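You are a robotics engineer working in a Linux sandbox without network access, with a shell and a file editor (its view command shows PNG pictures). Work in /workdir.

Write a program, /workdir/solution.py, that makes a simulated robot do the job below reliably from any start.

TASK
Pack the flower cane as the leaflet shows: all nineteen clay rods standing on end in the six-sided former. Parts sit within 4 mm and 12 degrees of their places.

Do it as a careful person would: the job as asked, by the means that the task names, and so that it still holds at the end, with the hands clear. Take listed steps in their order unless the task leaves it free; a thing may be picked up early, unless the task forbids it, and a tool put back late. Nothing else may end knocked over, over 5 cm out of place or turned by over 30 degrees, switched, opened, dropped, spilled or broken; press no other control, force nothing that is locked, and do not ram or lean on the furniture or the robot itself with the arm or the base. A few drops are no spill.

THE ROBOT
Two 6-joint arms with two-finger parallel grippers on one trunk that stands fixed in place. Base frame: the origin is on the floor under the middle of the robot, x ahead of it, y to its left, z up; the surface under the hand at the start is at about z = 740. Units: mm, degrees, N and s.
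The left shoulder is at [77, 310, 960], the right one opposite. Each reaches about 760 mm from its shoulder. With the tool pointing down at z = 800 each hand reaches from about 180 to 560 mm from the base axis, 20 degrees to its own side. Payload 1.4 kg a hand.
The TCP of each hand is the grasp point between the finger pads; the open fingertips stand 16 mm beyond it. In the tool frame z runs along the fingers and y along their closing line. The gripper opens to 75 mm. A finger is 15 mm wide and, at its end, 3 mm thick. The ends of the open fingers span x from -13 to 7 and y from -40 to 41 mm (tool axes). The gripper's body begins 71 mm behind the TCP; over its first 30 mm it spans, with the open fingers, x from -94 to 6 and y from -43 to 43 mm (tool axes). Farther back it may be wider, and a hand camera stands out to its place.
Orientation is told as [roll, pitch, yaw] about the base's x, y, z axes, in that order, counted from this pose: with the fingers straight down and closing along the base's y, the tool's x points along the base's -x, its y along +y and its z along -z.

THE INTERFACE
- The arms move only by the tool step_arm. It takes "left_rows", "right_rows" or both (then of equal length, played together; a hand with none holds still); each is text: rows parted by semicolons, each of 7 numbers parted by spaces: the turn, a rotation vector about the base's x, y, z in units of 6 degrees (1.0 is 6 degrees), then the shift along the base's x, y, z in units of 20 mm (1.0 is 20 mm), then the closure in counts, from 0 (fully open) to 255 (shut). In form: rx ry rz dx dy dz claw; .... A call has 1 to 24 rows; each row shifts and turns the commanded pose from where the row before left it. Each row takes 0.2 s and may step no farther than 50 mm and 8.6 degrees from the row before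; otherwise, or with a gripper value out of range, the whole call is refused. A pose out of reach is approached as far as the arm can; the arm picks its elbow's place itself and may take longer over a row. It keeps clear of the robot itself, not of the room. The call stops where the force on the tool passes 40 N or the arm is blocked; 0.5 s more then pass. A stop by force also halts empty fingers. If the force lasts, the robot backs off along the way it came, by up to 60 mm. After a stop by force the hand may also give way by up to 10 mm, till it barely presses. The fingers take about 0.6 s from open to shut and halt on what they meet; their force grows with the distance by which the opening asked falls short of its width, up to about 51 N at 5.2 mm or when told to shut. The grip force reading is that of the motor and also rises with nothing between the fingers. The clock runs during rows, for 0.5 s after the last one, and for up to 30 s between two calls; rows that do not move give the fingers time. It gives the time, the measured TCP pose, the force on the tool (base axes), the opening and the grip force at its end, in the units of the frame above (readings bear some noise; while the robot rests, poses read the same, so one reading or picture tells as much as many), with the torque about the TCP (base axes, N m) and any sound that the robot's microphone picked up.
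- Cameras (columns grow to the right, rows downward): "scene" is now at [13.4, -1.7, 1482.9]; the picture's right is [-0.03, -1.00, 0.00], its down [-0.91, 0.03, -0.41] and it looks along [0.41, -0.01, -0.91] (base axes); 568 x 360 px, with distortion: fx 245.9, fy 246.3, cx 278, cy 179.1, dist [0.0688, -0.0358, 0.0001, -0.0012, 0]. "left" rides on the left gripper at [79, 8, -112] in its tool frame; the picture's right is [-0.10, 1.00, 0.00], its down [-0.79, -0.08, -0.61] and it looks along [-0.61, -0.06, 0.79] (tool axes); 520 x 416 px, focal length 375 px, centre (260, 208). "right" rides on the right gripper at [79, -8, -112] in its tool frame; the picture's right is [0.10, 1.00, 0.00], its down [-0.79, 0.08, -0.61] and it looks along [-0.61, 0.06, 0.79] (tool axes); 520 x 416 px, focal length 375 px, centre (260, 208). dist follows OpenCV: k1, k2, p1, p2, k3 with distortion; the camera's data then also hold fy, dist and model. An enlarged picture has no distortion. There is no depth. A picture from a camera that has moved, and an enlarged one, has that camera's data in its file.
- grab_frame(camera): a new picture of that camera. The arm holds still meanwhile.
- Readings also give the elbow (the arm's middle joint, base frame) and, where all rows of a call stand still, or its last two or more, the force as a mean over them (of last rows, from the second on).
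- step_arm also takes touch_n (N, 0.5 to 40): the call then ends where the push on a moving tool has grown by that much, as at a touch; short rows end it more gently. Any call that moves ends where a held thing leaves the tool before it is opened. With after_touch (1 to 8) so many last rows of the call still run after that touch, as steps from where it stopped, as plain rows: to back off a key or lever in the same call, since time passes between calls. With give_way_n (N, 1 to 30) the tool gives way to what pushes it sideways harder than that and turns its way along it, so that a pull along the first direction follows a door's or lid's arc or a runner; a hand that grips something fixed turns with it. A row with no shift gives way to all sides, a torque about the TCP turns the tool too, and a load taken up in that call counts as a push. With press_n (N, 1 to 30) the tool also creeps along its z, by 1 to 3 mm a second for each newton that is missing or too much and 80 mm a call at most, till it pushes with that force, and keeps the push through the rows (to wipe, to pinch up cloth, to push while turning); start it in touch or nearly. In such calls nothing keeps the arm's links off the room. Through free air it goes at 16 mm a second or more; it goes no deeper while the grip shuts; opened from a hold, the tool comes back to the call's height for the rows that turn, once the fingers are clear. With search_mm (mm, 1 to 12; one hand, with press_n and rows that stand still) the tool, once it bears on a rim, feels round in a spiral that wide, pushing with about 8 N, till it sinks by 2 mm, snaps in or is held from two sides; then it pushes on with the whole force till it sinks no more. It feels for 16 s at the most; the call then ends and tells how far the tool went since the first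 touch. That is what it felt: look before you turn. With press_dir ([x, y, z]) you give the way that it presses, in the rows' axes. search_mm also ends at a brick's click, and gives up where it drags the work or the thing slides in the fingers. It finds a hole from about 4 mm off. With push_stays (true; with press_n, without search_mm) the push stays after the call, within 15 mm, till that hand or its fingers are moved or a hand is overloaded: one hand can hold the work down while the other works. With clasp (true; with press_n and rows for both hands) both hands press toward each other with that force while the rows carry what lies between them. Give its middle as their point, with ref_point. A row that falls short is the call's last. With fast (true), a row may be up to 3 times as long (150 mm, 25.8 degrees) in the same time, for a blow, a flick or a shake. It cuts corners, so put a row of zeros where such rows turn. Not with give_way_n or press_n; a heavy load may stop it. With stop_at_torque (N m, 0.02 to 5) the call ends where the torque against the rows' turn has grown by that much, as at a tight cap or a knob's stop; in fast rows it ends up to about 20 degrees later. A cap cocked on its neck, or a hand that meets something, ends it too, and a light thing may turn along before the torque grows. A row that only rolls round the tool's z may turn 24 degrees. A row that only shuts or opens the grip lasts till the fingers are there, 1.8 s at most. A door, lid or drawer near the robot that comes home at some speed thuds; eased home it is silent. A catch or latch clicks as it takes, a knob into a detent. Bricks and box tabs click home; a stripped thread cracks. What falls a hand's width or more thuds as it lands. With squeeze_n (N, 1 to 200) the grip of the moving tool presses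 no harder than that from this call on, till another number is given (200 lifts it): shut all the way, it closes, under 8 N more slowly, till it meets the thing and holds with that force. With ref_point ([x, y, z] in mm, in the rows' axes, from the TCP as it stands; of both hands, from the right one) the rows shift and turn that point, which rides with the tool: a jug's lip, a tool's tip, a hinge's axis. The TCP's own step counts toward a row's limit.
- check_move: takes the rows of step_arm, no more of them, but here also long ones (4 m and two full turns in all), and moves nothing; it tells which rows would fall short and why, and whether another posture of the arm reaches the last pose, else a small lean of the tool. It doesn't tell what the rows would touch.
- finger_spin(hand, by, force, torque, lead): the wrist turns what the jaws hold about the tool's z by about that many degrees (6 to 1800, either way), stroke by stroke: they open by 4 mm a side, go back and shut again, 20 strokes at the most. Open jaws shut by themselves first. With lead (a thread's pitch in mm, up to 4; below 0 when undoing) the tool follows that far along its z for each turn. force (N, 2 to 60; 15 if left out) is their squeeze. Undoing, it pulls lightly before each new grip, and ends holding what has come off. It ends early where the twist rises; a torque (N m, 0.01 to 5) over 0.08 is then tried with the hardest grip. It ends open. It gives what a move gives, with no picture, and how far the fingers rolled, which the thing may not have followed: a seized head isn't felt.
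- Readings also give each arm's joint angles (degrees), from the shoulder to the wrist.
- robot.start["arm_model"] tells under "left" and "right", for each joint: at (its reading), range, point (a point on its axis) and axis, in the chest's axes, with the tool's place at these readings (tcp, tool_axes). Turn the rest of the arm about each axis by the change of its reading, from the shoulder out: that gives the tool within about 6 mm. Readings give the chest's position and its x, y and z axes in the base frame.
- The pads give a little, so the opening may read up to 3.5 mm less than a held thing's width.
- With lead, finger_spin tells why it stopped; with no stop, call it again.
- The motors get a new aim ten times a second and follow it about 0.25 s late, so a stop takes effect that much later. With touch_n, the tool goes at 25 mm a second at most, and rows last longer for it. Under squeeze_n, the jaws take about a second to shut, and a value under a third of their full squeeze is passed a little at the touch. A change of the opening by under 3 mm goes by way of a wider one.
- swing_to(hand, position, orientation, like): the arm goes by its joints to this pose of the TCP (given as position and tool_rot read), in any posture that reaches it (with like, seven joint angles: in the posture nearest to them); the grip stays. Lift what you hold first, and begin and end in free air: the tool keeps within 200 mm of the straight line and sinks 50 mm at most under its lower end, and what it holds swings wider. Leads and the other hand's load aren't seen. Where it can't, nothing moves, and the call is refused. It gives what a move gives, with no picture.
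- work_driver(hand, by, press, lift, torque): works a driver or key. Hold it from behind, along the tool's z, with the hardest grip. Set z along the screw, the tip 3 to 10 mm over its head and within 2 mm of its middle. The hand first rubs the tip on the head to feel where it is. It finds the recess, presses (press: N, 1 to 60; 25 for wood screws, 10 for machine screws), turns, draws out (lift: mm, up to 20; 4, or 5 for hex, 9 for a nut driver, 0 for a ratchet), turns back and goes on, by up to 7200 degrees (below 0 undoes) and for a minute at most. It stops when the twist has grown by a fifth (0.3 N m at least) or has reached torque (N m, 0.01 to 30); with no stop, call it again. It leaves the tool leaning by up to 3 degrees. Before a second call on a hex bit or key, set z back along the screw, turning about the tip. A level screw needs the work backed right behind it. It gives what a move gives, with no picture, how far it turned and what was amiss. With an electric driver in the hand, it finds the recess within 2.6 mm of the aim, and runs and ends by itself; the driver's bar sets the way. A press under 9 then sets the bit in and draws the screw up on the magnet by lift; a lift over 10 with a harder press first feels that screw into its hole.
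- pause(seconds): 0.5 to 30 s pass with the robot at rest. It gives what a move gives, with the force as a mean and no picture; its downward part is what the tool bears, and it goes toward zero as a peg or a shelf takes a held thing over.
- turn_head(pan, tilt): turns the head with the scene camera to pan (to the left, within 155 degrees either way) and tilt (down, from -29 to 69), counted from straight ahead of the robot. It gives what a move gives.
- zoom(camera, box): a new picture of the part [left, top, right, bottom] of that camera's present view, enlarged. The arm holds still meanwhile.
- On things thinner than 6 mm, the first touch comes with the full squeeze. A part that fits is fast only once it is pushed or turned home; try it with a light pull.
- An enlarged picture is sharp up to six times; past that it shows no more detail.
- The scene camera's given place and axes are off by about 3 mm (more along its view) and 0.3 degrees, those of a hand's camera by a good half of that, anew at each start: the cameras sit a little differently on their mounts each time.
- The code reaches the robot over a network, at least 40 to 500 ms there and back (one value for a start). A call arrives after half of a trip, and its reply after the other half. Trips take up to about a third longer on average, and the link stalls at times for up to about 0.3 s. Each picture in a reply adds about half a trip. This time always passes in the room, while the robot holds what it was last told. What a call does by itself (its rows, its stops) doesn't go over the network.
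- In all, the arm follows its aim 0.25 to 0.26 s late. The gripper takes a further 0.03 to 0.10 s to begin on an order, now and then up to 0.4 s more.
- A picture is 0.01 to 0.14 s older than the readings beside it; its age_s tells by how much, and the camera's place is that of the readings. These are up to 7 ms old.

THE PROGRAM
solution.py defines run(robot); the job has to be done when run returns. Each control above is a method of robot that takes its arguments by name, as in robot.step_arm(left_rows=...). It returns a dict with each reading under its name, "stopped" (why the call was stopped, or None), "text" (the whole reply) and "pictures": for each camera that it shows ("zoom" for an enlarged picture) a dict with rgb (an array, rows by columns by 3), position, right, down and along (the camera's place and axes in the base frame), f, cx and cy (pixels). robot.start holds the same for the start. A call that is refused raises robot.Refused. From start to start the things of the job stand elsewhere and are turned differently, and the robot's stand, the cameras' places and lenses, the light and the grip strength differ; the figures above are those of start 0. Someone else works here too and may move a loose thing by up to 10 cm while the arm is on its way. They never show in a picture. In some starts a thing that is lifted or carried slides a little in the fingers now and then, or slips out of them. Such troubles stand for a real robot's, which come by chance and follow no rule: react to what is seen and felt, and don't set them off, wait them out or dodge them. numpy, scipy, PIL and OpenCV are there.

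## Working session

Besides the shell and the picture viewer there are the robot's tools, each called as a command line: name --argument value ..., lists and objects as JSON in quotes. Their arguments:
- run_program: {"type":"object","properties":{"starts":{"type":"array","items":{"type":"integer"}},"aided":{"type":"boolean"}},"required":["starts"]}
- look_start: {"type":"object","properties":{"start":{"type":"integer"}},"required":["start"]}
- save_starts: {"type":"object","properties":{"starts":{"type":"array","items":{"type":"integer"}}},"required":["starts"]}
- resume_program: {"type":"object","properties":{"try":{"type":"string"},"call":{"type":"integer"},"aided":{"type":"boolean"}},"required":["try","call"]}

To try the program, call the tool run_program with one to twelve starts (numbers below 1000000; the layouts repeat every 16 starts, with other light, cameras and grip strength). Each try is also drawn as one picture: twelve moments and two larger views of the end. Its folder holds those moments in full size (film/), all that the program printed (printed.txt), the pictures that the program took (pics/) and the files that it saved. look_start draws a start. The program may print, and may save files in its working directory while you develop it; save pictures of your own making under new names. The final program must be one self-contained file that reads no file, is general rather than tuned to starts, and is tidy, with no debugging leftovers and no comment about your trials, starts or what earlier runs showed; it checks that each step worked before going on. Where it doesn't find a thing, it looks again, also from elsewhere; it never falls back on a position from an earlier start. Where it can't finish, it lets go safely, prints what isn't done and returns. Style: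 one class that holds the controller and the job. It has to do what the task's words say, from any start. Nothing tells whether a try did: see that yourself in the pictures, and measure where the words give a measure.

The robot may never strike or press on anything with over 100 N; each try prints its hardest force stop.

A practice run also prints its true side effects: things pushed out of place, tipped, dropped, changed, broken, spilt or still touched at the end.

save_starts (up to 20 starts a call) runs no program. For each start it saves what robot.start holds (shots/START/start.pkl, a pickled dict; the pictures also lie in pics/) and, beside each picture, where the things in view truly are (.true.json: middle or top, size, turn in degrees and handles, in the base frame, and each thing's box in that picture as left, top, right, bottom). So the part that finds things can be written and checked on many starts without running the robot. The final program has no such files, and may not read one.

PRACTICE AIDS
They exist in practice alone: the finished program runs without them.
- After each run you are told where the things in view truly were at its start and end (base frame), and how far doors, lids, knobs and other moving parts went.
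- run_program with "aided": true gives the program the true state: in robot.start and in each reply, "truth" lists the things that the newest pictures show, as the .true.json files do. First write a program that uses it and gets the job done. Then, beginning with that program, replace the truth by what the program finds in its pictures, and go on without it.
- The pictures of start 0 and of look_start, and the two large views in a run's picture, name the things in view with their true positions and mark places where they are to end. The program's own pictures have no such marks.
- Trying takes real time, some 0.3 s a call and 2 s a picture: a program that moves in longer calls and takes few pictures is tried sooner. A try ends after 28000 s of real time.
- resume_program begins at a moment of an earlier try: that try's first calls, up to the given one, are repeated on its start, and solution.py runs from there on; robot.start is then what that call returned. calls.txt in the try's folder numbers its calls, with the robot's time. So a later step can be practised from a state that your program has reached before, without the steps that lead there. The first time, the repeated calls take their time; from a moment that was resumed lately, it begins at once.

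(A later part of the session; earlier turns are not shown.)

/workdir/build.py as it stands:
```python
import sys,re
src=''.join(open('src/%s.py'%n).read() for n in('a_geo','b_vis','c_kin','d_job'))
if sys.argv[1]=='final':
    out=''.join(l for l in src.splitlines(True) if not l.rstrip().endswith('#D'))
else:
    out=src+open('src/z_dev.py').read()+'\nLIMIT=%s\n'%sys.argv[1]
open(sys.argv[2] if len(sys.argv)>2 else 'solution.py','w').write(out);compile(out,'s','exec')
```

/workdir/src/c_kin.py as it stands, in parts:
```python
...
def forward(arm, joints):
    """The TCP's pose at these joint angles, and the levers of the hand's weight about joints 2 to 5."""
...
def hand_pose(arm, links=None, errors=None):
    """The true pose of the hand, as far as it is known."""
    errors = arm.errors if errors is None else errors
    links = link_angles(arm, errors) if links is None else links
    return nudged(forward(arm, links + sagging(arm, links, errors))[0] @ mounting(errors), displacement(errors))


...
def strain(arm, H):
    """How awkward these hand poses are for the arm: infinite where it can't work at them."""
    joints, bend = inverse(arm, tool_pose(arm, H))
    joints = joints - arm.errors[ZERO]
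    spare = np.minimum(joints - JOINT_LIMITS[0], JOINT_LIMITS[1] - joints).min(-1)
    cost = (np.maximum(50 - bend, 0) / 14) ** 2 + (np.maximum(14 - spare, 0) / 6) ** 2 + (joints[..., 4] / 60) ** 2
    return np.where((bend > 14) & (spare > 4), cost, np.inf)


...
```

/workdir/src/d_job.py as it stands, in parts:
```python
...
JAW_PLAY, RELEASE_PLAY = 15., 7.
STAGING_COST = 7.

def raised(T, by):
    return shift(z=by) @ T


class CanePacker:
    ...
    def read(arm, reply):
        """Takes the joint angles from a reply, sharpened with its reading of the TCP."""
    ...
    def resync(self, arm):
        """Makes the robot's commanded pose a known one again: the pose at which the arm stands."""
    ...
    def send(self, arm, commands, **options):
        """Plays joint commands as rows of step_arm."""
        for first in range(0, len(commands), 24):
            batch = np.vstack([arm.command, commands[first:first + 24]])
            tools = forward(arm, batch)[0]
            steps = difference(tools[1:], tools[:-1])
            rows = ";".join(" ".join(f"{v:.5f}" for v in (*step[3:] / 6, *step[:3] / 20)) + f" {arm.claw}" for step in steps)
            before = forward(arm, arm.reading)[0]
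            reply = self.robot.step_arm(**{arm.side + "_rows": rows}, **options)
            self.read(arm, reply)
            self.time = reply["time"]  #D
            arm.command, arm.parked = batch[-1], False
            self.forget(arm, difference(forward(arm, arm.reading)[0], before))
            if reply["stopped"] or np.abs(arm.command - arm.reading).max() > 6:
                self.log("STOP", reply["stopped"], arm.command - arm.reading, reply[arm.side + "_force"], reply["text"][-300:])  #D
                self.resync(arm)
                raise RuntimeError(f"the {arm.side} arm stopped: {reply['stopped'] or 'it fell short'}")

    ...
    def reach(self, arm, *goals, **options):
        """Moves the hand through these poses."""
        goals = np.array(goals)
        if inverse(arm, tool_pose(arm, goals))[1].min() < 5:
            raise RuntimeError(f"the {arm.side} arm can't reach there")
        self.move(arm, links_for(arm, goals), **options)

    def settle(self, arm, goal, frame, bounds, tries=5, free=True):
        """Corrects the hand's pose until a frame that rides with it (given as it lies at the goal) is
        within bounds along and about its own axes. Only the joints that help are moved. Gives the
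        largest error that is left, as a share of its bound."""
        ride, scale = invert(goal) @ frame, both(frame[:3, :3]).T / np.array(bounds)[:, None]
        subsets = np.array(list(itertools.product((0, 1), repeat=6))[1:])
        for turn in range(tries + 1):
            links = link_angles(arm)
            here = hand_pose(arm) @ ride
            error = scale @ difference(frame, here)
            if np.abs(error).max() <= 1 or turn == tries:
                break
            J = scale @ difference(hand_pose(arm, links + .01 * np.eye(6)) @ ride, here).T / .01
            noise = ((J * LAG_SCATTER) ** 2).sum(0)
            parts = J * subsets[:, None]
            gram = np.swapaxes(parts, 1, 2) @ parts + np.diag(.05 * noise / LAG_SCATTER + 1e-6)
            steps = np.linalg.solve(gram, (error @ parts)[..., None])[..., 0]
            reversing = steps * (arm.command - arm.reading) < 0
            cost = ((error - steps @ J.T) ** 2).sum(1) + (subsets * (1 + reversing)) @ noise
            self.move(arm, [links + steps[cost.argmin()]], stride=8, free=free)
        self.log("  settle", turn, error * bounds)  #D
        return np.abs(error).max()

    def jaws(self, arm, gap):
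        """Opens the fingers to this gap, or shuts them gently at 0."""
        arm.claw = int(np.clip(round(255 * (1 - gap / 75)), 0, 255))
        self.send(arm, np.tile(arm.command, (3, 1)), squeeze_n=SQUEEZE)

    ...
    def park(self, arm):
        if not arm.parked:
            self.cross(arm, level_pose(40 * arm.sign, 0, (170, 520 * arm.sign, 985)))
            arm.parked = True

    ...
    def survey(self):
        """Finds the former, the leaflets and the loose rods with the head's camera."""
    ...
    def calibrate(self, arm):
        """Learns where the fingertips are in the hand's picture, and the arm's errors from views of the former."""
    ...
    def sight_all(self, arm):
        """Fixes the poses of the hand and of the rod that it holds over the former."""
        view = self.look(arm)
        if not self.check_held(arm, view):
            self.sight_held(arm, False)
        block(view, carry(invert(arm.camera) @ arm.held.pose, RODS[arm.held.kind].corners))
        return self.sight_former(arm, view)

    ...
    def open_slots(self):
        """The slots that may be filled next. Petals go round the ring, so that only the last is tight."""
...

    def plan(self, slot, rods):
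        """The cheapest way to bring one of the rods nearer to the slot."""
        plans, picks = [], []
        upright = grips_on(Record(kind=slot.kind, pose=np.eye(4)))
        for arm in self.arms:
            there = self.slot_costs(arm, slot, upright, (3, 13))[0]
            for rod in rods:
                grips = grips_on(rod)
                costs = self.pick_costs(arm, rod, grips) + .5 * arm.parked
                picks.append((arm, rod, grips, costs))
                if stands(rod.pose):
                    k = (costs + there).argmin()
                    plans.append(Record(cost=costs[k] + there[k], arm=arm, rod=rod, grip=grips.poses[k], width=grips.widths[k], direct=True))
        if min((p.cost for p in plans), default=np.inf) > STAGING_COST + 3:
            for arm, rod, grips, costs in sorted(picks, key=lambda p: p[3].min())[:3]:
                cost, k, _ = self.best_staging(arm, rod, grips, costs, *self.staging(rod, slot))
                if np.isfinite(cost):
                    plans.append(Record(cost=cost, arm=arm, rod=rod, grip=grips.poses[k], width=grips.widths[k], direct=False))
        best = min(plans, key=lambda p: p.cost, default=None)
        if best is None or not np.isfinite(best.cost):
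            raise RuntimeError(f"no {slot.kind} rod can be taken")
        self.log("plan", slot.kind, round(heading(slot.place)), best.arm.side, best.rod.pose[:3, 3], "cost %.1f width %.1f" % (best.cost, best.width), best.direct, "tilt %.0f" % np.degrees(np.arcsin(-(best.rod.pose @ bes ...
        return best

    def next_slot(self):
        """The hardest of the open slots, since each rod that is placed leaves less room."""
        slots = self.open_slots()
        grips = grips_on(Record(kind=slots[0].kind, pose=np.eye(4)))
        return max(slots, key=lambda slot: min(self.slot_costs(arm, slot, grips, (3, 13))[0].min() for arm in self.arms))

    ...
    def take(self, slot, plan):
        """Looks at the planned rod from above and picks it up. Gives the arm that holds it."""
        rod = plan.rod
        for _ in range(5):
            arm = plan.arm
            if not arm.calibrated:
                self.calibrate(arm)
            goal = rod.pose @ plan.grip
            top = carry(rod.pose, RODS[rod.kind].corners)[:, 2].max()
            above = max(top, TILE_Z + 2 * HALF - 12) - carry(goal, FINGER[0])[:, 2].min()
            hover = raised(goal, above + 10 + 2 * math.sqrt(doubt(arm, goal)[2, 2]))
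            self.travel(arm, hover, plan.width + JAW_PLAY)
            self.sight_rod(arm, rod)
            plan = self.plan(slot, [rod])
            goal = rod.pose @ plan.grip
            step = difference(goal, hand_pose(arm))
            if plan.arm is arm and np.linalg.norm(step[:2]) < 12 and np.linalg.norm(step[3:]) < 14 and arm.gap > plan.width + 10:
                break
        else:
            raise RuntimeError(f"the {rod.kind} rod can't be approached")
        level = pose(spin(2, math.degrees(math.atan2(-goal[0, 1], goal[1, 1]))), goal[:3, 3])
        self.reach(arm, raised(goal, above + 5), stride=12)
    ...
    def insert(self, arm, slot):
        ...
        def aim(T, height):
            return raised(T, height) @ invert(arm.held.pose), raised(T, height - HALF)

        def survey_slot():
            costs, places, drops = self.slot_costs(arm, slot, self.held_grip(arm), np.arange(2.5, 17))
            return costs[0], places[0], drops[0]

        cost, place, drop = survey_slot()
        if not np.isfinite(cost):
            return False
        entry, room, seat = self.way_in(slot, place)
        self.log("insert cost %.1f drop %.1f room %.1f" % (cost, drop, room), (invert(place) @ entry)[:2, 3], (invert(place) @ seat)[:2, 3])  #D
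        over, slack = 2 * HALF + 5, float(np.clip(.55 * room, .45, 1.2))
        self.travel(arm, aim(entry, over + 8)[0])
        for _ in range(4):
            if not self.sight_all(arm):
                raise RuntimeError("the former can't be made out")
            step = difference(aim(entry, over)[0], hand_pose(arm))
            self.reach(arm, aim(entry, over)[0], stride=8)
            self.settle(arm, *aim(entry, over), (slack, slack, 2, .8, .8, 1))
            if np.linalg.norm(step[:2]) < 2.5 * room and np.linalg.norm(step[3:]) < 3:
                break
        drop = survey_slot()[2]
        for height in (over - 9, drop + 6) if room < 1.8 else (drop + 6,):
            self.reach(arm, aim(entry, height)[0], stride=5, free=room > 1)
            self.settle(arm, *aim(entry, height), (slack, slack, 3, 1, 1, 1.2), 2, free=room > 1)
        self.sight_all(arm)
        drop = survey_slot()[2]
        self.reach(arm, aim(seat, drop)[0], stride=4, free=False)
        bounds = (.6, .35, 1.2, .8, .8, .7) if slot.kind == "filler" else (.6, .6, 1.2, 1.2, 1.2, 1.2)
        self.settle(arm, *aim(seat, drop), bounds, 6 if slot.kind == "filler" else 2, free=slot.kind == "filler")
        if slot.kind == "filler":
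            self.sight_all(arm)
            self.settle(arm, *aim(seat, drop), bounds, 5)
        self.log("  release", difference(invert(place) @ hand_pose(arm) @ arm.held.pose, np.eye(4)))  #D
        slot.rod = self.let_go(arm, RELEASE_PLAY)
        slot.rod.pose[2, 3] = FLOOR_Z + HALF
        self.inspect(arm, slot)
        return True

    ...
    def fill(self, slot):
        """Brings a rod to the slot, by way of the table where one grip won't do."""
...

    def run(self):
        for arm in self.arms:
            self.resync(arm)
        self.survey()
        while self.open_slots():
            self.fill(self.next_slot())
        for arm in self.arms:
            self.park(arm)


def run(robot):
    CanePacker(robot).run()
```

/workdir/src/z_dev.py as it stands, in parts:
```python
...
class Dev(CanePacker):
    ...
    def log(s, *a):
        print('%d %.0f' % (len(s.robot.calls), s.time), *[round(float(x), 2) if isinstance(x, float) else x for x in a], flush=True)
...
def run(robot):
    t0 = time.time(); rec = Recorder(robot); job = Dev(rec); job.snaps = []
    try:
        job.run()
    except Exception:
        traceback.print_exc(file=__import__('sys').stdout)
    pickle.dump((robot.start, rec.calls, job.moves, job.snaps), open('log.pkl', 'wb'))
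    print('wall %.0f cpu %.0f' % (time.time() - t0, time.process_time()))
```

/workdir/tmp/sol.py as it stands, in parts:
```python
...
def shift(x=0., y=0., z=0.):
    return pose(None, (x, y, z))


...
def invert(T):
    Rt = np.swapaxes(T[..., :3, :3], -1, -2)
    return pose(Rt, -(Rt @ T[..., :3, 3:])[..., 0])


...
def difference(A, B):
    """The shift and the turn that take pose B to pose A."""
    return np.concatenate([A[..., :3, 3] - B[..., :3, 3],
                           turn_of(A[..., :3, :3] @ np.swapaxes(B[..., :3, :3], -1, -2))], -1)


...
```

```bash
cd /workdir && python - <<'E'
import re
p='src/d_job.py';s=open(p).read()
s=s.replace('''        """Plays joint commands as rows of step_arm."""
        for first in range(0, len(commands), 24):
            batch = np.vstack([arm.command, commands[first:first + 24]])
''','''        """Plays joint commands as rows of step_arm."""
        path = [arm.command]
        for command in commands:
            step = difference(forward(arm, command)[0], forward(arm, path[-1])[0])
            count = 1 + int(max(np.linalg.norm(step[:3]) / 44, np.linalg.norm(step[3:]) / 7.8))
            path += list(np.linspace(path[-1], command, count + 1)[1:])
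        for first in range(0, len(path) - 1, 24):
            batch = np.array(path[first:first + 25])
''')
s=s.replace('''        ride, scale = invert(goal) @ frame''','''        ride, scale = invert(goal) @ frame''')
s=s.replace("STAGING_COST = 7.","STAGING_COST = 4.5")
s=s.replace('''    def plan(self, slot, rods):
        """The cheapest way to bring one of the rods nearer to the slot."""''','''    def plan(self, slot, rods, hand=None):
        """The cheapest way to bring one of the rods nearer to the slot. Grips near the given hand pose come first."""''')
s=s.replace('''                picks.append((arm, rod, grips, costs))
''','''                if hand is not None:
                    costs += np.minimum(np.linalg.norm(difference(rod.pose @ grips.poses, hand)[:, 3:], axis=1) / 12, 2.5) + 2 * arm.parked
                picks.append((arm, rod, grips, costs))
''')
s=s.replace("if min((p.cost for p in plans), default=np.inf) > STAGING_COST + 3:","if min((p.cost for p in plans), default=np.inf) > STAGING_COST + 1.5:")
s=s.replace("plan = self.plan(slot, [rod])","plan = self.plan(slot, [rod], hand_pose(arm))")
s=s.replace('''            if not arm.calibrated:
                self.calibrate(arm)
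''','')
old=s[s.index("        self.sight_all(arm)\n        drop = survey_slot()[2]\n        self.reach(arm, aim(seat"):s.index('        self.log("  release"')]
new='''        self.sight_all(arm)
        drop = survey_slot()[2]
        if slot.kind == "filler":
            near = place @ shift(-.8)
            self.reach(arm, aim(near, drop)[0], stride=4)
            self.settle(arm, *aim(near, drop), (.8, .6, 1.4, 1, 1, 1), 2)
            self.sight_all(arm)
            self.settle(arm, *aim(near, drop), (.8, .4, 1.4, 1, 1, .8), 4)
            self.settle(arm, *aim(seat, drop), (.6, .3, 1.4, 1.2, 1.2, .8), 1, free=False)
        else:
            self.reach(arm, aim(seat, drop)[0], stride=4, free=False)
            self.settle(arm, *aim(seat, drop), (.7, .8, 1.2, 1.5, 1.5, 1.5), 1, free=False)
        self.sight_all(arm)  #D
'''
s=s.replace(old,new)
old=s[s.index("    def run(self):"):s.index("def run(robot):")]
new='''    def recover(self):
        """Brings the hands back into free air after a step that went wrong."""
        for arm in self.arms:
            if arm.held and arm.gap < arm.held.width - 6:
                arm.held = None
            if arm.held:
                raise SystemExit("held")
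            if not arm.parked:
                self.jaws(arm, max(arm.gap, 30))
                self.reach(arm, raised(hand_pose(arm), 25), stride=12)

    def run(self):
        for arm in self.arms:
            self.resync(arm)
        for _ in range(6):
            try:
                self.survey()
                for arm in self.arms:
                    if not arm.calibrated:
                        self.calibrate(arm)
                while self.open_slots():
                    self.fill(self.next_slot())
                break
            except RuntimeError as trouble:
                self.log("TROUBLE", trouble)  #D
                self.recover()
        for arm in self.arms:
            self.park(arm)


'''
s=s.replace(old,new)
open(p,'w').write(s)
p='src/c_kin.py';s=open(p).read()
s=s.replace("(np.maximum(50 - bend, 0) / 14) ** 2","(np.maximum(56 - bend, 0) / 12) ** 2").replace("(bend > 14)","(bend > 25)")
open(p,'w').write(s)
p='src/z_dev.py';s=open(p).read()
s=s.replace("except Exception:","except BaseException:")
open(p,'w').write(s)
E
(python tmp/t_plan.py 101 103 110 124 136 147 160 161 > tmp/o1.txt 2>&1 &) ; sleep 2; python tmp/t_plan.py 162 164 166 169 170 171 173 175 > tmp/o2.txt 2>&1; sleep 20; cat tmp/o1.txt tmp/o2.txt
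```

```text
101 [ 468. -161.] 27 60s R10:1 R5:1 R0:1 R0:1 R0>R0:0 R5:1 R10:2 R10:2 R40:5 R40:5 L0>R0:3 FAIL R5:2 R0:2 R0:2 R5:3 R25:4 R25:4 L45:6
103 [465.   5.] 35 53s R25:2 R0>L25:2 R15:1 R0>L20:1 R0:1 L45:6 L25:3 R25:4 L-5:3 L15:3 R-15:5 R15:3 L20:4 L25:4 L25:3 L0:4 L20:3 FAIL L20:3
110 [465.  50.] 46 74s R30:2 R25:1 R0>L20:1 R0>L10:1 L40:4 R15>L0:1 L20:3 R30:5 R20:3 L10:3 L25:3 R30:5 L20:4 L15:3 L0:4 L10:2 L20:4 L15:3 FAIL
124 [462. -96.] 27 51s R0:2 R15:1 R0>R15:1 R0:3 R15:1 R15:1 R15:3 R15:3 L25:4 L30:4 R35:5 FAIL R0:2 R10:2 R10:2 R10:2 R20:3 R25:4 L30:4
136 [521.  54.] 53 46s R40:4 R35:2 R5>L30:2 R35:3 R30>L20:1 R40>L20:1 L-10:6 L0>L30:4 R40:7 R30:4 L20:3 FAIL L30:4 L0>L25:4 L25:3 L25:3 L20:3 L25:4 L45:6
147 [561. -52.] 50 45s R40w:10 R40:3 R20w:7 R0>R35:3 R0>R30:2 R30:2 L50:8 R35:6 R35:5 L45:7 R25:4 L40:10 L-5>R35:6 R45:7 L10>R35:5 L25>R30:4 L45:6 L50:7 L40:5
160 [516. -98.] 52 55s R25w:8 R25:1 R10>R25:1 R25:1 R25>R15:1 R25:1 R25:3 R35:5 L50:8 R-10:4 R40:6 L35:6 L0>R25:4 R25:3 L0>R20:3 R40:5 L40:5 L35:6 L40:5
161 [471. -47.] 49 64s L45:6 R0>R20:1 R20:1 R5>R10:1 R10:1 R0:0 R-5:3 R20:3 L45:8 L35:4 L20:3 FAIL L30:5 L15>R25:3 L35:6 L30:4 L25:4 L30:5 L25:3
162 [ 470. -103.] 30 53s R0:3 R15:1 L35:4 R0:2 R5:1 R0:0 R15:3 R20:3 R0:2 L30:4 L0>R0:3 L40:6 R0:4 R25:3 R25:4 R30:4 L30:5 L35:4 L35:4
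164 [508.  -4.] 36 42s L35:3 R30:3 R35:3 L30:2 R25:2 R0>R25:1 R30:4 L35:5 R35:5 L25:4 L20:3 R20:3 L30:5 R35:5 L0>L25:3 L35:4 L25:3 L25:4 L30:3
166 [ 465. -152.] 37 55s R10:1 R0:1 R0>R10:1 R0>R0:0 R10:1 R15:1 R10:2 R15:3 R-10:4 R35:4 R45:6 L50:8 R15:3 R25:3 R25:3 L0>R5:3 R35:5 L40:5 L40:5
169 [ 468. -146.] 57 62s R0:1 R10:1 R5>R10:1 R15:1 R20>R0:0 R20:1 R10:2 R25:4 R0:2 L40:6 R50:7 L50:8 R25:4 R30:4 R30:7 L15>R5:3 R40:7 L40:5 L40:5
170 [467. -49.] 51 58s R10>L30:2 R20:1 R20:1 R25>R10:1 R25:1 R30:2 R20:3 R20:3 L20:3 L20:3 L40:6 R-15:5 L30:5 L0>R20:3 L35:6 L25:4 L30:4 L25:3 L25:3
171 [ 467. -154.] 26 56s R0:1 R10:1 R0>R10:1 R5:1 R10>R0:0 R10:1 R10:2 R10:2 R0:2 R30:4 R35:5 R40:5 R5:2 R5:2 R10:2 R20:4 R15:3 R25:4 FAIL
173 [ 512. -102.] 51 57s R25w:8 R25:1 R10>R20:1 R25>R15:1 R25:1 R30:2 R25:3 R25:3 R45:6 L35:5 L0>R15:3 L40:6 L0>R20:4 R30:4 L0>R20:3 R35:5 L40:6 L40:5 L40:5
175 [461. -54.] 43 66s R0>L30:2 R0>R20:1 R20:1 R10:1 R0>R10:1 R10:1 R20:3 R20:3 R5:2 L40:6 L20:3 L30:4 L30:5 L0>R15:3 R35:5 L25:4 L30:4 L25:3 L25:3
```

```bash
cd /workdir && python build.py 19 && grep -n "STAGING_COST =\|def recover\|bend > " solution.py
```

```text
774:    return np.where((bend > 25) & (spare > 4), cost, np.inf)
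853:STAGING_COST = 4.5
1526:    def recover(self):
```

run_program --starts '[162,164,170,175]' --aided true

```text
start 162: the program ran to its end; ended at 1059 s after 482 calls; force stops 0; side effects: cane petal4 is still touched; picture: runs/015_start162/film.png
truly, at the start (base frame, mm): petal rod middle [361.0, 76.0, 763.0], turned -124.0 degrees; petal rod middle [386.0, 127.0, 763.0], turned -127.0 degrees; petal rod middle [410.0, 179.0, 763.0], turned -126.0 degrees; petal rod middle [429.0, 44.0, 763.0], turned -106.0 degrees; petal rod middle [453.0, 95.0, 763.0], turned -123.0 degrees; petal rod middle [478.0, 147.0, 763.0], turned -118.0 degrees; leaf rod middle [435.0, 232.0, 763.0], turned -126.0 degrees; leaf rod middle [503.0, 200.0, 763.0], turned -118.0 degrees; leaf rod middle [460.0, 285.0, 763.0], turned -127.0 degrees; leaf rod middle [334.0, -375.0, 763.0], turned -53.0 degrees; leaf rod middle [400.0, -341.0, 763.0], turned -64.0 degrees; leaf rod middle [361.0, -428.0, 763.0], turned -76.0 degrees; filler rod middle [242.0, -229.0, 763.0], turned -27.0 degrees; filler rod middle [280.0, -272.0, 763.0], turned -57.0 degrees; filler rod middle [307.0, -323.0, 763.0], turned -70.0 degrees; filler rod middle [325.0, -185.0, 763.0], turned -66.0 degrees
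truly, at the end (base frame, mm): petal rod middle [465.0, -79.0, 765.0], turned 90.0 degrees; petal rod middle [484.0, -89.0, 781.0], turned 30.0 degrees; petal rod middle [410.0, 179.0, 763.0], turned -126.0 degrees; petal rod middle [447.0, -89.0, 765.0], turned 150.0 degrees; petal rod middle [484.0, -108.0, 806.0], turned -29.0 degrees; petal rod middle [478.0, 147.0, 763.0], turned -118.0 degrees; leaf rod middle [447.0, -131.0, 765.0], turned -120.0 degrees; leaf rod middle [485.0, -134.0, 768.0], turned -60.0 degrees; leaf rod middle [427.0, -100.0, 765.0], turned 180.0 degrees; leaf rod middle [484.0, -68.0, 765.0], turned 62.0 degrees; leaf rod middle [446.0, -67.0, 765.0], turned 120.0 degrees; leaf rod middle [472.0, -109.0, 754.0], turned -33.0 degrees; filler rod middle [466.0, -62.0, 765.0], turned 90.0 degrees; filler rod middle [464.0, -137.0, 765.0], turned -90.0 degrees; filler rod middle [433.0, -119.0, 765.0], turned -149.0 degrees; filler rod middle [498.0, -81.0, 765.0], turned 30.0 degrees
oat64(0.85), np.float64(1.75), -179), (np.float64(0.69), np.float64(0.83), np.float64(1.39), 57), (np.float64(0.65), np.float64(0.86), np.float64(1.47), 118), (np.float64(0.61), np.float64(0.85), np.float64(1.45), 1), (np.float64(0.81), np.float64(0.83), np.float64(2.1), -123), (np.float64(0.59), np.float64(0.82), np.float64(1.75), -63)]
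459 1014   rod 13 [-0.26  2.66  1.27  0.   -0.   -2.92]
459 1014 plan petal -30 right [457.86  93.87 763.9 ] cost 5.1 width 19.9 True tilt 30
460 1017   settle 0 [ 0.52  1.89 -1.06 -0.08  0.1  -0.02]
463 1024   settle 2 [-0.69  0.07  0.55 -0.19  0.22 -0.12]
464 1026   grip 19.4 19.9
466 1029   held 1 0.99 97 [ 0.33 -0.11 -0.84  0.27 -0.26 -0.06] gap 19.4
466 1029 insert cost 3.9 drop 14.5 room -0.3 [0.  0.6] [0.8 1. ]
466 1029   travel 2 2.0 [30. 13.]
469 1036   still held 0.41 40 1.0 [ 0.05 -0.02 -0.15 -0.88  0.2  -0.02]
469 1036   former 2 16 0.6 586 [-0.45 -1.   -0.56 -0.18  0.14  0.12]
472 1045   settle 2 [ 0.18  0.4  -0.72 -0.47  0.05 -0.29]
473 1045   still held 0.37 36 0.9 [ 0.33 -0.24  0.06 -0.72 -0.15 -0.09]
474 1045   held 5 0.64 63 [ 0.35 -0.06 -0.42  0.11  0.21  0.02] gap 19.4
474 1045   former 1 7 0.61 591 [-0.03  0.48  0.45  0.13  0.06 -0.04]
480 1058   settle 5 [-0.93 -0.73 -2.02 -0.76  0.32 -1.23]
481 1058   still held 0.39 38 0.7 [ 0.05  0.02 -0.08 -0.79  0.16  0.01]
482 1058   held 5 0.21 11 [ 0.54 -0.15 -0.86 11.4  38.84 10.49] gap 19.4
482 1058 TROUBLE the petal rod can't be made out in the fingers
Traceback (most recent call last):
  File "solution.py", line 1547, in run
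    self.fill(self.next_slot())
    ~~~~~~~~~^^^^^^^^^^^^^^^^^^
  File "solution.py", line 1521, in fill
    if direct and self.insert(arm, slot):
                  ~~~~~~~~~~~^^^^^^^^^^^
  File "solution.py", line 1470, in insert
    if not self.sight_all(arm):
           ~~~~~~~~~~~~~~^^^^^
  File "solution.py", line 1262, in sight_all
    self.sight_held(arm, False)
    ~~~~~~~~~~~~~~~^^^^^^^^^^^^
  File "solution.py", line 1245, in sight_held
    raise RuntimeError(f"the {rod.kind} rod can't be made out in the fingers")
RuntimeError: the petal rod can't be made out in the fingers

During handling of the above exception, another exception occurred:

Traceback (most recent call last):
  File "solution.py", line 1600, in run
    job.run()
    ~~~~~~~^^
  File "solution.py", line 1551, in run
    self.recover()
    ~~~~~~~~~~~~^^
  File "solution.py", line 1532, in recover
    raise SystemExit("held")
SystemExit: held
wall 1173 cpu 85

start 164: the program ran to its end; ended at 534 s after 282 calls; force stops 0; side effects: none; picture: runs/015_start164/film.png
truly, at the start (base frame, mm): petal rod middle [419.0, 140.0, 763.0], turned -71.0 degrees; petal rod middle [393.0, 191.0, 763.0], turned -74.0 degrees; petal rod middle [367.0, 241.0, 763.0], turned -73.0 degrees; petal rod middle [486.0, 175.0, 763.0], turned -53.0 degrees; petal rod middle [459.0, 225.0, 763.0], turned -70.0 degrees; petal rod middle [433.0, 276.0, 763.0], turned -66.0 degrees; leaf rod middle [339.0, 294.0, 763.0], turned -74.0 degrees; leaf rod middle [406.0, 328.0, 763.0], turned -65.0 degrees; leaf rod middle [312.0, 346.0, 763.0], turned -74.0 degrees; leaf rod middle [370.0, -311.0, 763.0], turned -81.0 degrees; leaf rod middle [445.0, -313.0, 763.0], turned -93.0 degrees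; leaf rod middle [354.0, -383.0, 763.0], turned 41.0 degrees; filler rod middle [374.0, -138.0, 763.0], turned -103.0 degrees; filler rod middle [344.0, -195.0, 763.0], turned 58.0 degrees; filler rod middle [371.0, -252.0, 763.0], turned -98.0 degrees; filler rod middle [454.0, -140.0, 763.0], turned -94.0 degrees
truly, at the end (base frame, mm): petal rod middle [419.0, 140.0, 763.0], turned -71.0 degrees; petal rod middle [393.0, 191.0, 763.0], turned -74.0 degrees; petal rod middle [367.0, 241.0, 763.0], turned -73.0 degrees; petal rod middle [486.0, 175.0, 763.0], turned -53.0 degrees; petal rod middle [459.0, 225.0, 763.0], turned -70.0 degrees; petal rod middle [433.0, 276.0, 763.0], turned -66.0 degrees; leaf rod middle [339.0, 294.0, 763.0], turned -74.0 degrees; leaf rod middle [406.0, 328.0, 763.0], turned -65.0 degrees; leaf rod middle [312.0, 346.0, 763.0], turned -74.0 degrees; leaf rod middle [370.0, -311.0, 763.0], turned -81.0 degrees; leaf rod middle [445.0, -313.0, 763.0], turned -93.0 degrees; leaf rod middle [354.0, -383.0, 763.0], turned 41.0 degrees; filler rod middle [308.0, -96.0, 747.0], turned -57.0 degrees; filler rod middle [548.0, 19.0, 765.0], turned 30.0 degrees; filler rod middle [514.0, -38.0, 765.0], turned -90.0 degrees; filler rod middle [513.0, 37.0, 765.0], turned 89.0 degrees
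0.09 -0.06 -0.12 -0.16]
211 428   settle 0 [-1.62 -1.23 -0.22  0.6   0.72 -0.7 ]
214 434 plan filler 90 left [369.25 -38.44 757.  ] cost 1.6 width 14.4 True tilt 25
214 434   travel 1 2.0 [17.48 30.  ]
216 442   travel 1 2.0 [30.   15.93]
219 450   fits filler [(np.float64(0.99), np.float64(0.72), np.float64(1.99), 30)]
219 450   rod 14 [ 0.08 -1.89  0.4  -0.    0.   -0.38]
219 450 plan filler 90 left [369.23 -39.67 757.24] cost 1.2 width 14.4 True tilt 25
221 454   settle 1 [-0.66  0.07  1.5   0.11 -0.17  0.18]
224 460   settle 2 [-1.16 -0.39 -0.37  0.04  0.03  0.05]
225 462   grip 14.2 14.4
227 465   held 1 1.0 92 [-2.28 -0.02  0.16 -0.01 -0.51 -0.12] gap 14.2
227 465 insert cost 0.9 drop 2.5 room 2.5 [-2.  0.] [0.6 0. ]
227 465   travel 2 2.0 [30.  14.2]
229 470   still held 0.29 27 1.8 [-0.26  0.16 -0.44  0.19  0.11 -0.78]
230 470   held 1 0.78 76 [ 2.28  0.1   3.91 -0.11  0.21  0.64] gap 13.9
230 470   former 1 19 0.92 490 [ 0.05  1.45  0.14  0.36  0.18 -0.02]
231 472   settle 0 [ 1.19 -0.29  0.43 -0.01 -0.02  0.01]
232 476   settle 0 [ 0.33 -0.02 -0.75 -0.03  0.03  0.09]
233 476   still held 0.86 72 0.5 [-0.16 -0.    0.09 -0.06  0.13  0.37]
233 476   former 1 9 0.87 488 [ 0.33 -0.33  0.19 -0.11 -0.1  -0.06]
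236 482   settle 2 [-0.64 -0.77  1.64 -0.32 -0.19  0.08]
237 482   still held 0.82 61 0.6 [-0.11  0.06  0.04  0.22  0.07 -0.22]
237 482   former 1 8 0.89 474 [ 0.46  0.8  -0.32  0.03 -0.12  0.13]
241 490   settle 4 [-0.2  -0.24  0.52 -0.19 -0.27 -0.42]
242 492   settle 1 [ 0.02 -0.03  0.75 -0.18  0.08  0.25]
243 492   still held 0.82 59 0.4 [-0.11  0.01  0.04  0.02  0.1  -0.35]
243 492   former 1 7 0.91 468 [ 0.27  0.47 -0.14  0.07 -0.03  0.02]
243 492   release [ 0.12  0.21  1.84  0.21 -0.02 -0.26]
246 496   former 1 19 0.77 338 [-0.07 -0.16 -0.22 -0.08  0.13 -0.1 ]
246 496   placed filler 90 0.8 70 [-0.66  1.91  0.31  0.05 -0.16 -1.24]
246 496 TROUBLE no filler rod can be taken
248 501   travel 1 14.0 [30. 30.]
258 509 survey [507.98  -3.89] -0.05 14 29 [('filler', array([299.57, -97.79, 753.21]))]
258 509 TROUBLE no filler rod can be taken
266 509 survey [507.98  -3.89] -0.05 14 29 [('filler', array([299.54, -98.44, 753.21]))]
266 509 TROUBLE no filler rod can be taken
274 509 survey [507.98  -3.89] -0.05 14 29 [('filler', array([299.54, -97.77, 753.21]))]
274 509 TROUBLE no filler rod can be taken
282 509 survey [507.98  -3.89] -0.05 14 30 [('filler', array([299.57, -97.75, 753.21]))]
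282 509 TROUBLE no filler rod can be taken
wall 649 cpu 59

start 170: the program ran to its end; ended at 428 s after 228 calls; force stops 0; side effects: cane filler3 is still touched; picture: runs/015_start170/film.png
truly, at the start (base frame, mm): petal rod middle [433.0, 103.0, 763.0], turned -94.0 degrees; petal rod middle [429.0, 159.0, 763.0], turned -97.0 degrees; petal rod middle [424.0, 216.0, 763.0], turned -96.0 degrees; petal rod middle [508.0, 108.0, 763.0], turned -76.0 degrees; petal rod middle [504.0, 165.0, 763.0], turned -93.0 degrees; petal rod middle [499.0, 222.0, 763.0], turned -89.0 degrees; leaf rod middle [420.0, 275.0, 763.0], turned -97.0 degrees; leaf rod middle [495.0, 281.0, 763.0], turned -88.0 degrees; leaf rod middle [415.0, 334.0, 763.0], turned -97.0 degrees; leaf rod middle [502.0, -366.0, 763.0], turned -84.0 degrees; leaf rod middle [577.0, -372.0, 763.0], turned -95.0 degrees; leaf rod middle [498.0, -425.0, 763.0], turned -107.0 degrees; filler rod middle [514.0, -194.0, 763.0], turned -106.0 degrees; filler rod middle [510.0, -251.0, 763.0], turned -89.0 degrees; filler rod middle [522.0, -306.0, 763.0], turned 71.0 degrees; filler rod middle [594.0, -199.0, 763.0], turned -97.0 degrees
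truly, at the end (base frame, mm): petal rod middle [433.0, 103.0, 763.0], turned -94.0 degrees; petal rod middle [429.0, 159.0, 763.0], turned -97.0 degrees; petal rod middle [424.0, 216.0, 763.0], turned -96.0 degrees; petal rod middle [508.0, 108.0, 763.0], turned -76.0 degrees; petal rod middle [504.0, 165.0, 763.0], turned -93.0 degrees; petal rod middle [499.0, 222.0, 763.0], turned -89.0 degrees; leaf rod middle [420.0, 275.0, 763.0], turned -97.0 degrees; leaf rod middle [495.0, 281.0, 763.0], turned -88.0 degrees; leaf rod middle [415.0, 334.0, 763.0], turned -97.0 degrees; leaf rod middle [502.0, -366.0, 763.0], turned -84.0 degrees; leaf rod middle [498.0, -425.0, 763.0], turned -107.0 degrees; filler rod middle [497.0, -69.0, 765.0], turned -30.0 degrees; filler rod middle [497.0, -32.0, 765.0], turned 30.0 degrees; filler rod middle [465.0, -12.0, 765.0], turned 90.0 degrees; filler rod middle [434.0, -69.0, 767.0], turned -149.0 degrees; filler rod middle [465.0, -87.0, 765.0], turned -89.0 degrees

208 395   travel 2 2.0 [16.96  8.47]
210 400   fits filler [(np.float64(0.96), np.float64(0.72), np.float64(1.96), -98)]
210 400   rod 13 [-0.06  0.81 -0.65 -0.   -0.    2.48]
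210 400 plan filler -150 right [ 596.59 -199.61  762.5 ] cost 2.0 width 14.4 True tilt 30
211 402   settle 0 [-1.57  0.56  0.28 -0.11 -0.11  0.22]
213 406   settle 1 [ 0.16  0.13  0.75 -0.13  0.2   0.42]
214 408   grip 14.2 14.4
216 410   held 1 1.0 92 [ 0.12 -0.09 -0.26  0.02  0.07 -0.51] gap 14.2
216 410 insert cost 1.3 drop 2.5 room 2.5 [-2.  0.] [0.6 0. ]
216 410   travel 2 2.0 [30.   14.26]
218 415   still held 0.65 60 1.2 [-0.3   0.08 -0.08  0.1   0.57  0.14]
218 415   former 1 20 0.76 419 [-1.15  0.78  0.54 -0.29  0.37  0.  ]
219 417   settle 0 [-0.53  0.15  0.99 -0.04 -0.09  0.04]
220 420   settle 0 [-0.31  0.05 -0.2  -0.2   0.12 -0.25]
221 420   still held 0.81 62 1.1 [-0.17 -0.14 -0.09 -0.35  0.41  0.1 ]
221 420   former 1 10 0.71 378 [ 0.62 -0.57 -0.04 -0.06 -0.17 -0.1 ]
223 424   settle 1 [ 0.33  0.6   1.09  0.07  0.2  -0.18]
224 424   still held 0.75 50 1.0 [-0.15  0.06  0.07 -0.47  0.16  0.4 ]
224 424   former 1 6 0.74 368 [-0.02 -0.24 -0.1   0.02  0.01 -0.15]
225 426   settle 1 [ 0.49  0.04  0.57 -0.41  0.17 -0.46]
226 428   settle 1 [ 1.14  0.64  0.76 -0.45  0.55 -1.21]
227 428   still held 0.71 46 3.6 [-0.47 -0.14  0.04 -1.41  1.41  0.74]
228 428   held 5 0.35 32 [-1.43 -0.02 -0.02  0.05 -4.12 -0.16] gap 14.2
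228 428 TROUBLE the filler rod can't be made out in the fingers
Traceback (most recent call last):
  File "solution.py", line 1547, in run
    self.fill(self.next_slot())
    ~~~~~~~~~^^^^^^^^^^^^^^^^^^
  File "solution.py", line 1521, in fill
    if direct and self.insert(arm, slot):
                  ~~~~~~~~~~~^^^^^^^^^^^
  File "solution.py", line 1493, in insert
    self.sight_all(arm)  #D
    ~~~~~~~~~~~~~~^^^^^
  File "solution.py", line 1262, in sight_all
    self.sight_held(arm, False)
    ~~~~~~~~~~~~~~~^^^^^^^^^^^^
  File "solution.py", line 1245, in sight_held
    raise RuntimeError(f"the {rod.kind} rod can't be made out in the fingers")
RuntimeError: the filler rod can't be made out in the fingers

During handling of the above exception, another exception occurred:

Traceback (most recent call last):
  File "solution.py", line 1600, in run
    job.run()
    ~~~~~~~^^
  File "solution.py", line 1551, in run
    self.recover()
    ~~~~~~~~~~~~^^
  File "solution.py", line 1532, in recover
    raise SystemExit("held")
SystemExit: held
wall 541 cpu 34

start 175: the program ran to its end; ended at 1279 s after 647 calls; force stops 0; side effects: cane heart is still touched; cane heart does not stay where it was left; picture: runs/015_start175/film.png
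truly, at the start (base frame, mm): petal rod middle [452.0, 110.0, 763.0], turned -75.0 degrees; petal rod middle [430.0, 163.0, 763.0], turned -78.0 degrees; petal rod middle [407.0, 215.0, 763.0], turned -77.0 degrees; petal rod middle [521.0, 140.0, 763.0], turned -57.0 degrees; petal rod middle [499.0, 192.0, 763.0], turned -74.0 degrees; petal rod middle [476.0, 245.0, 763.0], turned -70.0 degrees; leaf rod middle [384.0, 269.0, 763.0], turned -78.0 degrees; leaf rod middle [453.0, 299.0, 763.0], turned -69.0 degrees; leaf rod middle [360.0, 323.0, 763.0], turned -78.0 degrees; leaf rod middle [430.0, -354.0, 763.0], turned -80.0 degrees; leaf rod middle [505.0, -354.0, 763.0], turned -91.0 degrees; leaf rod middle [337.0, -471.0, 757.0], turned -81.0 degrees; filler rod middle [428.0, -181.0, 763.0], turned -101.0 degrees; filler rod middle [429.0, -238.0, 763.0], turned -84.0 degrees; filler rod middle [429.0, -295.0, 763.0], turned -97.0 degrees; filler rod middle [508.0, -181.0, 763.0], turned -93.0 degrees
truly, at the end (base frame, mm): petal rod middle [467.0, -30.0, 765.0], turned 95.0 degrees; petal rod middle [449.0, -38.0, 765.0], turned 152.0 degrees; petal rod middle [445.0, -61.0, 784.0], turned -150.0 degrees; petal rod middle [483.0, -62.0, 784.0], turned -29.0 degrees; petal rod middle [466.0, -72.0, 783.0], turned -90.0 degrees; petal rod middle [467.0, -56.0, 758.0], turned 121.0 degrees; leaf rod middle [446.0, -83.0, 765.0], turned -121.0 degrees; leaf rod middle [428.0, -48.0, 765.0], turned -180.0 degrees; leaf rod middle [446.0, -17.0, 765.0], turned 122.0 degrees; leaf rod middle [485.0, -17.0, 765.0], turned 65.0 degrees; leaf rod middle [503.0, -51.0, 765.0], turned 0.0 degrees; filler rod middle [499.0, -33.0, 765.0], turned 30.0 degrees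; filler rod middle [465.0, -12.0, 765.0], turned 90.0 degrees; filler rod middle [432.0, -30.0, 765.0], turned 150.0 degrees; filler rod middle [432.0, -69.0, 765.0], turned -150.0 degrees; filler rod middle [465.0, -88.0, 765.0], turned -90.0 degrees
5 -0.11  0.03  0.81]
636 1242    other leaf 0 0.92 61 [ 1.31  1.   -0.07 -0.31 -0.05  0.48]
636 1242    other leaf 60 0.89 57 [ 2.79 -0.98 -0.28  0.59  0.25  5.58]
636 1242    other leaf 120 0.09 7 [-3.64  0.05  0.11  0.02  0.07  0.96]
636 1242    other leaf 180 0.99 77 [-1.22 -3.6   0.13  0.22 -0.03  0.16]
636 1242    other leaf -120 0.26 16 [-1.67  0.29  0.08  0.01 -0.11  1.12]
636 1242    other leaf -60 0.1 6 [-1.68 -2.78 -0.1  -0.01  0.03  0.22]
636 1242    other petal 30 0.01 1 [ 1.08  0.33 -0.1  -0.03 -0.02 -0.18]
636 1242    other petal 90 0.73 48 [ 1.98 -3.49 -0.2   0.26  0.07  5.2 ]
636 1242    other petal 150 0.18 11 [-4.79  1.08  0.08  0.04 -0.03 -1.98]
636 1242   placed petal -150 0.01 1 [ 0.25  0.3  -0.    0.    0.03  0.15]
636 1242    other petal -90 0.1 8 [-0.47  0.71 -0.1  -0.   -0.03  2.41]
636 1242    other petal -30 0.02 1 [ 2.03 -1.    0.01  0.    0.    0.25]
636 1242 plan centre 0 left [451.52 376.68 757.  ] cost 3.3 width 19.3 True tilt 25
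636 1242   travel 2 2.0 [28.7  10.34]
638 1257   fits centre [(np.float64(0.93), np.float64(0.9), np.float64(1.93), 0)]
638 1257   rod 14 [-3.78  0.21  4.14 -0.   -0.    0.07]
638 1257 plan centre 0 left [449.05 376.79 760.09] cost 3.3 width 19.3 True tilt 25
639 1263   settle 0 [ 0.36  0.57 -1.19 -0.3   0.27  0.46]
642 1268   settle 2 [-0.32 -0.89 -0.04  0.35  0.21 -0.12]
643 1271   grip 18.7 19.3
645 1273   held 1 1.0 82 [ 3.4   0.24 -1.21 -0.57  0.37  1.96] gap 18.7
645 1273 insert cost 3.1 drop 14.5 room -0.4 [3.  1.4] [3.  1.4]
645 1273   travel 2 2.0 [30. 13.]
647 1279   still held 0.88 72 0.6 [ 0.14 -0.04 -0.22  0.38  0.36 -0.09]
647 1279   former 2 16 0.38 413 [ 0.2  -2.14 -1.44  0.77 -0.5   0.24]
647 1279 TROUBLE the former can't be made out
Traceback (most recent call last):
  File "solution.py", line 1547, in run
    self.fill(self.next_slot())
    ~~~~~~~~~^^^^^^^^^^^^^^^^^^
  File "solution.py", line 1521, in fill
    if direct and self.insert(arm, slot):
                  ~~~~~~~~~~~^^^^^^^^^^^
  File "solution.py", line 1471, in insert
    raise RuntimeError("the former can't be made out")
RuntimeError: the former can't be made out

During handling of the above exception, another exception occurred:

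Traceback (most recent call last):
  File "solution.py", line 1600, in run
    job.run()
    ~~~~~~~^^
  File "solution.py", line 1551, in run
    self.recover()
    ~~~~~~~~~~~~^^
  File "solution.py", line 1532, in recover
    raise SystemExit("held")
SystemExit: held
wall 1479 cpu 123
```

```bash
cd /workdir && grep -E "plan|placed|release|insert|TROUBLE|STOP|set down" runs/015_start175/printed.txt | cut -c1-150 | awk '!(/plan/ && prev ~ /plan/){print} {prev=$0}'
```

```text
32 62 plan filler 30 right [ 425.22 -184.45  763.  ] cost 6.5 width 14.4 False tilt 0
39 78 set down [ 330. -160.  757.] 6.5
46 95 plan filler 30 left [ 328.38 -161.41  757.  ] cost 2.2 width 14.4 True tilt 30
60 128 insert cost 1.3 drop 2.5 room 2.5 [-2.  0.] [0.6 0. ]
80 161   release [-0.4  -1.03  0.39 -0.25  0.15  0.23]
83 166   placed filler 30 0.99 76 [-0.52 -1.04 -0.04  0.03  0.    0.36]
83 166 plan filler 90 right [ 424.75 -241.14  763.  ] cost 6.1 width 14.4 False tilt 0
95 196 set down [ 330. -240.  757.] 5.6
101 212 plan filler 90 right [ 327.75 -240.19  757.  ] cost 0.9 width 14.4 True tilt 20
109 230 insert cost 0.6 drop 2.5 room 2.5 [-2.  0.] [0.6 0. ]
125 257   release [-0.4  -0.35  0.64  0.07 -0.18  0.1 ]
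128 262   placed filler 90 0.84 88 [-0.35 -0.26  0.07 -0.03  0.2  -0.07]
128 262 plan filler -30 right [ 505.57 -297.21  763.  ] cost 0.8 width 14.4 True tilt 20
135 276 insert cost 0.6 drop 2.5 room 2.5 [-2. -0.] [ 0.6 -0. ]
151 304   release [ 0.17 -1.32  3.45 -0.26 -0.81  0.8 ]
154 308   placed filler -30 0.86 98 [-0.32 -2.77  0.24  0.28  0.14  0.64]
154 308 plan filler 150 right [ 427.18 -298.6   763.  ] cost 5.3 width 14.4 False tilt 0
164 332 set down [ 330. -280.  757.] 5.3
171 347 plan filler 150 right [ 326.27 -280.77  757.  ] cost 0.5 width 14.4 True tilt 10
179 366 insert cost 0.4 drop 2.5 room 2.5 [-2.  0.] [0.6 0. ]
196 393   release [-0.04 -0.01  2.43  0.14 -0.23 -0.32]
199 397   placed filler 150 0.2 24 [ 0.43 -0.04  0.15 -0.16 -0.2  -0.1 ]
199 397 plan filler -90 right [ 505.45 -240.83  763.  ] cost 0.5 width 14.4 True tilt 10
207 414 insert cost 0.4 drop 2.5 room 2.5 [-2.  0.] [0.6 0. ]
226 445   release [ 0.58  0.4   1.68 -0.15 -0.    0.26]
229 449   placed filler -90 0.83 99 [-0.43 -1.35 -0.02  0.12  0.17  0.15]
229 449 plan filler -150 right [ 503.83 -184.07  763.  ] cost 0.6 width 14.4 True tilt 10
238 466 insert cost 0.4 drop 2.5 room 2.5 [-2.  0.] [0.6 0. ]
249 484   release [ 0.28 -0.17  2.9  -0.04 -0.29  0.45]
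252 488   placed filler -150 0.66 74 [ 0.32 -0.63  0.38 -0.11  0.03  0.38]
252 488 plan leaf 0 right [ 333.68 -472.57  757.  ] cost 2.8 width 16.8 True tilt 20
262 510 insert cost 3.0 drop 16.5 room 2.4 [-6.  -1.2] [ 0.2 -0.6]
272 527   release [-0.02 -1.15 17.25 -0.24  0.28  0.16]
275 532   placed leaf 0 0.85 99 [-0.61 -1.87  0.48 -0.5   0.16  0.39]
275 532 plan leaf 60 right [ 500.95 -356.26  763.  ] cost 2.7 width 16.8 True tilt 20
283 550 insert cost 3.1 drop 16.5 room 2.4 [-6.6 -0.4] [ 0.4 -0.2]
296 574   release [ 0.02 -1.38 14.33  0.49  0.03  0.  ]
299 579   placed leaf 60 0.89 104 [-0.71 -1.03  0.22  0.09 -0.26  0.03]
299 579 plan leaf 120 right [ 426.54 -356.28  763.  ] cost 2.4 width 16.8 True tilt -0
308 599 insert cost 2.6 drop 14.5 room 2.4 [-6.8  0. ] [0.6 0. ]
319 622   release [-4.02 -0.55 13.91  0.12  0.04  0.75]
322 626   placed leaf 120 0.88 103 [-4.27 -0.57  0.22  0.14 -0.01  0.94]
322 626 plan leaf -60 left [448.89 292.48 763.  ] cost 4.9 width 16.8 True tilt 35
331 650 insert cost 3.7 drop 15.5 room 1.8 [-7.  -1.6] [-1.  -1.6]
342 670   release [-2.3  -2.59 15.78 -0.63 -0.01 -0.21]
345 674   placed leaf -60 0.8 94 [-3.03 -2.85  0.21  0.26 -0.08 -0.55]
345 674 plan leaf 180 left [357.34 316.91 763.  ] cost 3.0 width 16.8 True tilt 20
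355 696 insert cost 3.2 drop 13.5 room 2.4 [-6.2  0. ] [0.6 0. ]
370 723   release [-2.93 -2.44 14.34  0.32  0.16 -0.56]
373 727   placed leaf 180 1.0 82 [-1.7  -1.98  0.49  0.17 -0.09  0.95]
373 727 plan leaf -120 left [380.63 262.95 763.  ] cost 6.2 width 16.8 True tilt 40
382 748 insert cost 5.1 drop 14.5 room 2.2 [-7.  -1.2] [-0.2 -1. ]
395 771   release [-0.27 -0.05 15.45  0.39 -0.3  -0.12]
398 775   placed leaf -120 0.87 91 [-0.65 -0.39  0.21  0.34  0.31  0.29]
398 775 plan petal 30 left [471.98 238.73 763.  ] cost 4.9 width 19.9 True tilt 30
408 797 insert cost 3.6 drop 15.5 room 2.4 [-3.8 -1. ] [ 0.6 -0.4]
424 826   release [ 1.2  -0.05 13.67  0.11 -0.29 -0.01]
427 831   placed petal 30 0.06 5 [ 1.3   0.28 -0.04 -0.02  0.02  0.44]
427 831 plan petal 90 left [448.85 105.61 763.  ] cost 7.4 width 19.3 False tilt 5
434 849 set down [370.  80. 757.] 7.4
441 865 plan petal 90 right [370.11  82.27 757.  ] cost 3.3 width 19.3 True tilt 20
455 898 insert cost 2.7 drop 14.5 room -0.6 [-0.4 -2.2] [-0.4 -2.2]
494 965   release [-1.35 -2.57 12.99  0.25 -0.04 -0.  ]
497 969   placed petal 90 0.5 42 [-0.91 -3.09  0.03  0.12  0.08  0.97]
497 969 plan petal 150 left [426.47 157.31 763.  ] cost 4.3 width 19.9 True tilt 20
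507 997 insert cost 3.4 drop 15.5 room 1.1 [-5.8  1. ] [-3.2  1. ]
523 1027   release [-4.51  0.99 18.91  0.24  0.11 -0.73]
526 1031   placed petal 150 0.17 13 [-5.05  1.62  0.18 -0.05  0.01 -2.16]
526 1031 plan petal -30 left [516.78 135.15 763.  ] cost 4.7 width 19.9 True tilt 30
536 1054 insert cost 3.3 drop 12.5 room 0.6 [-2.  -0.2] [-0.2 -0. ]
555 1087   release [ 2.02 -0.98 18.99 -0.54 -0.45  0.24]
558 1092   placed petal -30 0.15 13 [ 1.81 -1.    0.03  0.01 -0.04  1.78]
558 1092 plan petal -90 left [494.07 186.69 763.  ] cost 4.1 width 19.3 True tilt 35
570 1118 insert cost 4.0 drop 15.5 room 0.7 [-3.  -1.4] [-0.8 -1.2]
592 1158   release [ 0.03  0.46 20.9   1.01 -1.61  2.84]
595 1163   placed petal -90 0.0 0 [ 0.03  0.46  0.   -0.   -0.    2.84]
595 1163 plan petal -150 left [404.01 209.39 763.  ] cost 3.2 width 19.3 True tilt 25
602 1180 insert cost 3.2 drop 15.5 room -1.2 [0.8 0.8] [0.8 0.8]
633 1237   release [-0.39  0.4  19.38  0.44  0.34 -0.15]
636 1242   placed petal -150 0.01 1 [ 0.25  0.3  -0.    0.    0.03  0.15]
636 1242 plan centre 0 left [451.52 376.68 757.  ] cost 3.3 width 19.3 True tilt 25
645 1273 insert cost 3.1 drop 14.5 room -0.4 [3.  1.4] [3.  1.4]
647 1279 TROUBLE the former can't be made out
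    if direct and self.insert(arm, slot):
  File "solution.py", line 1471, in insert
```

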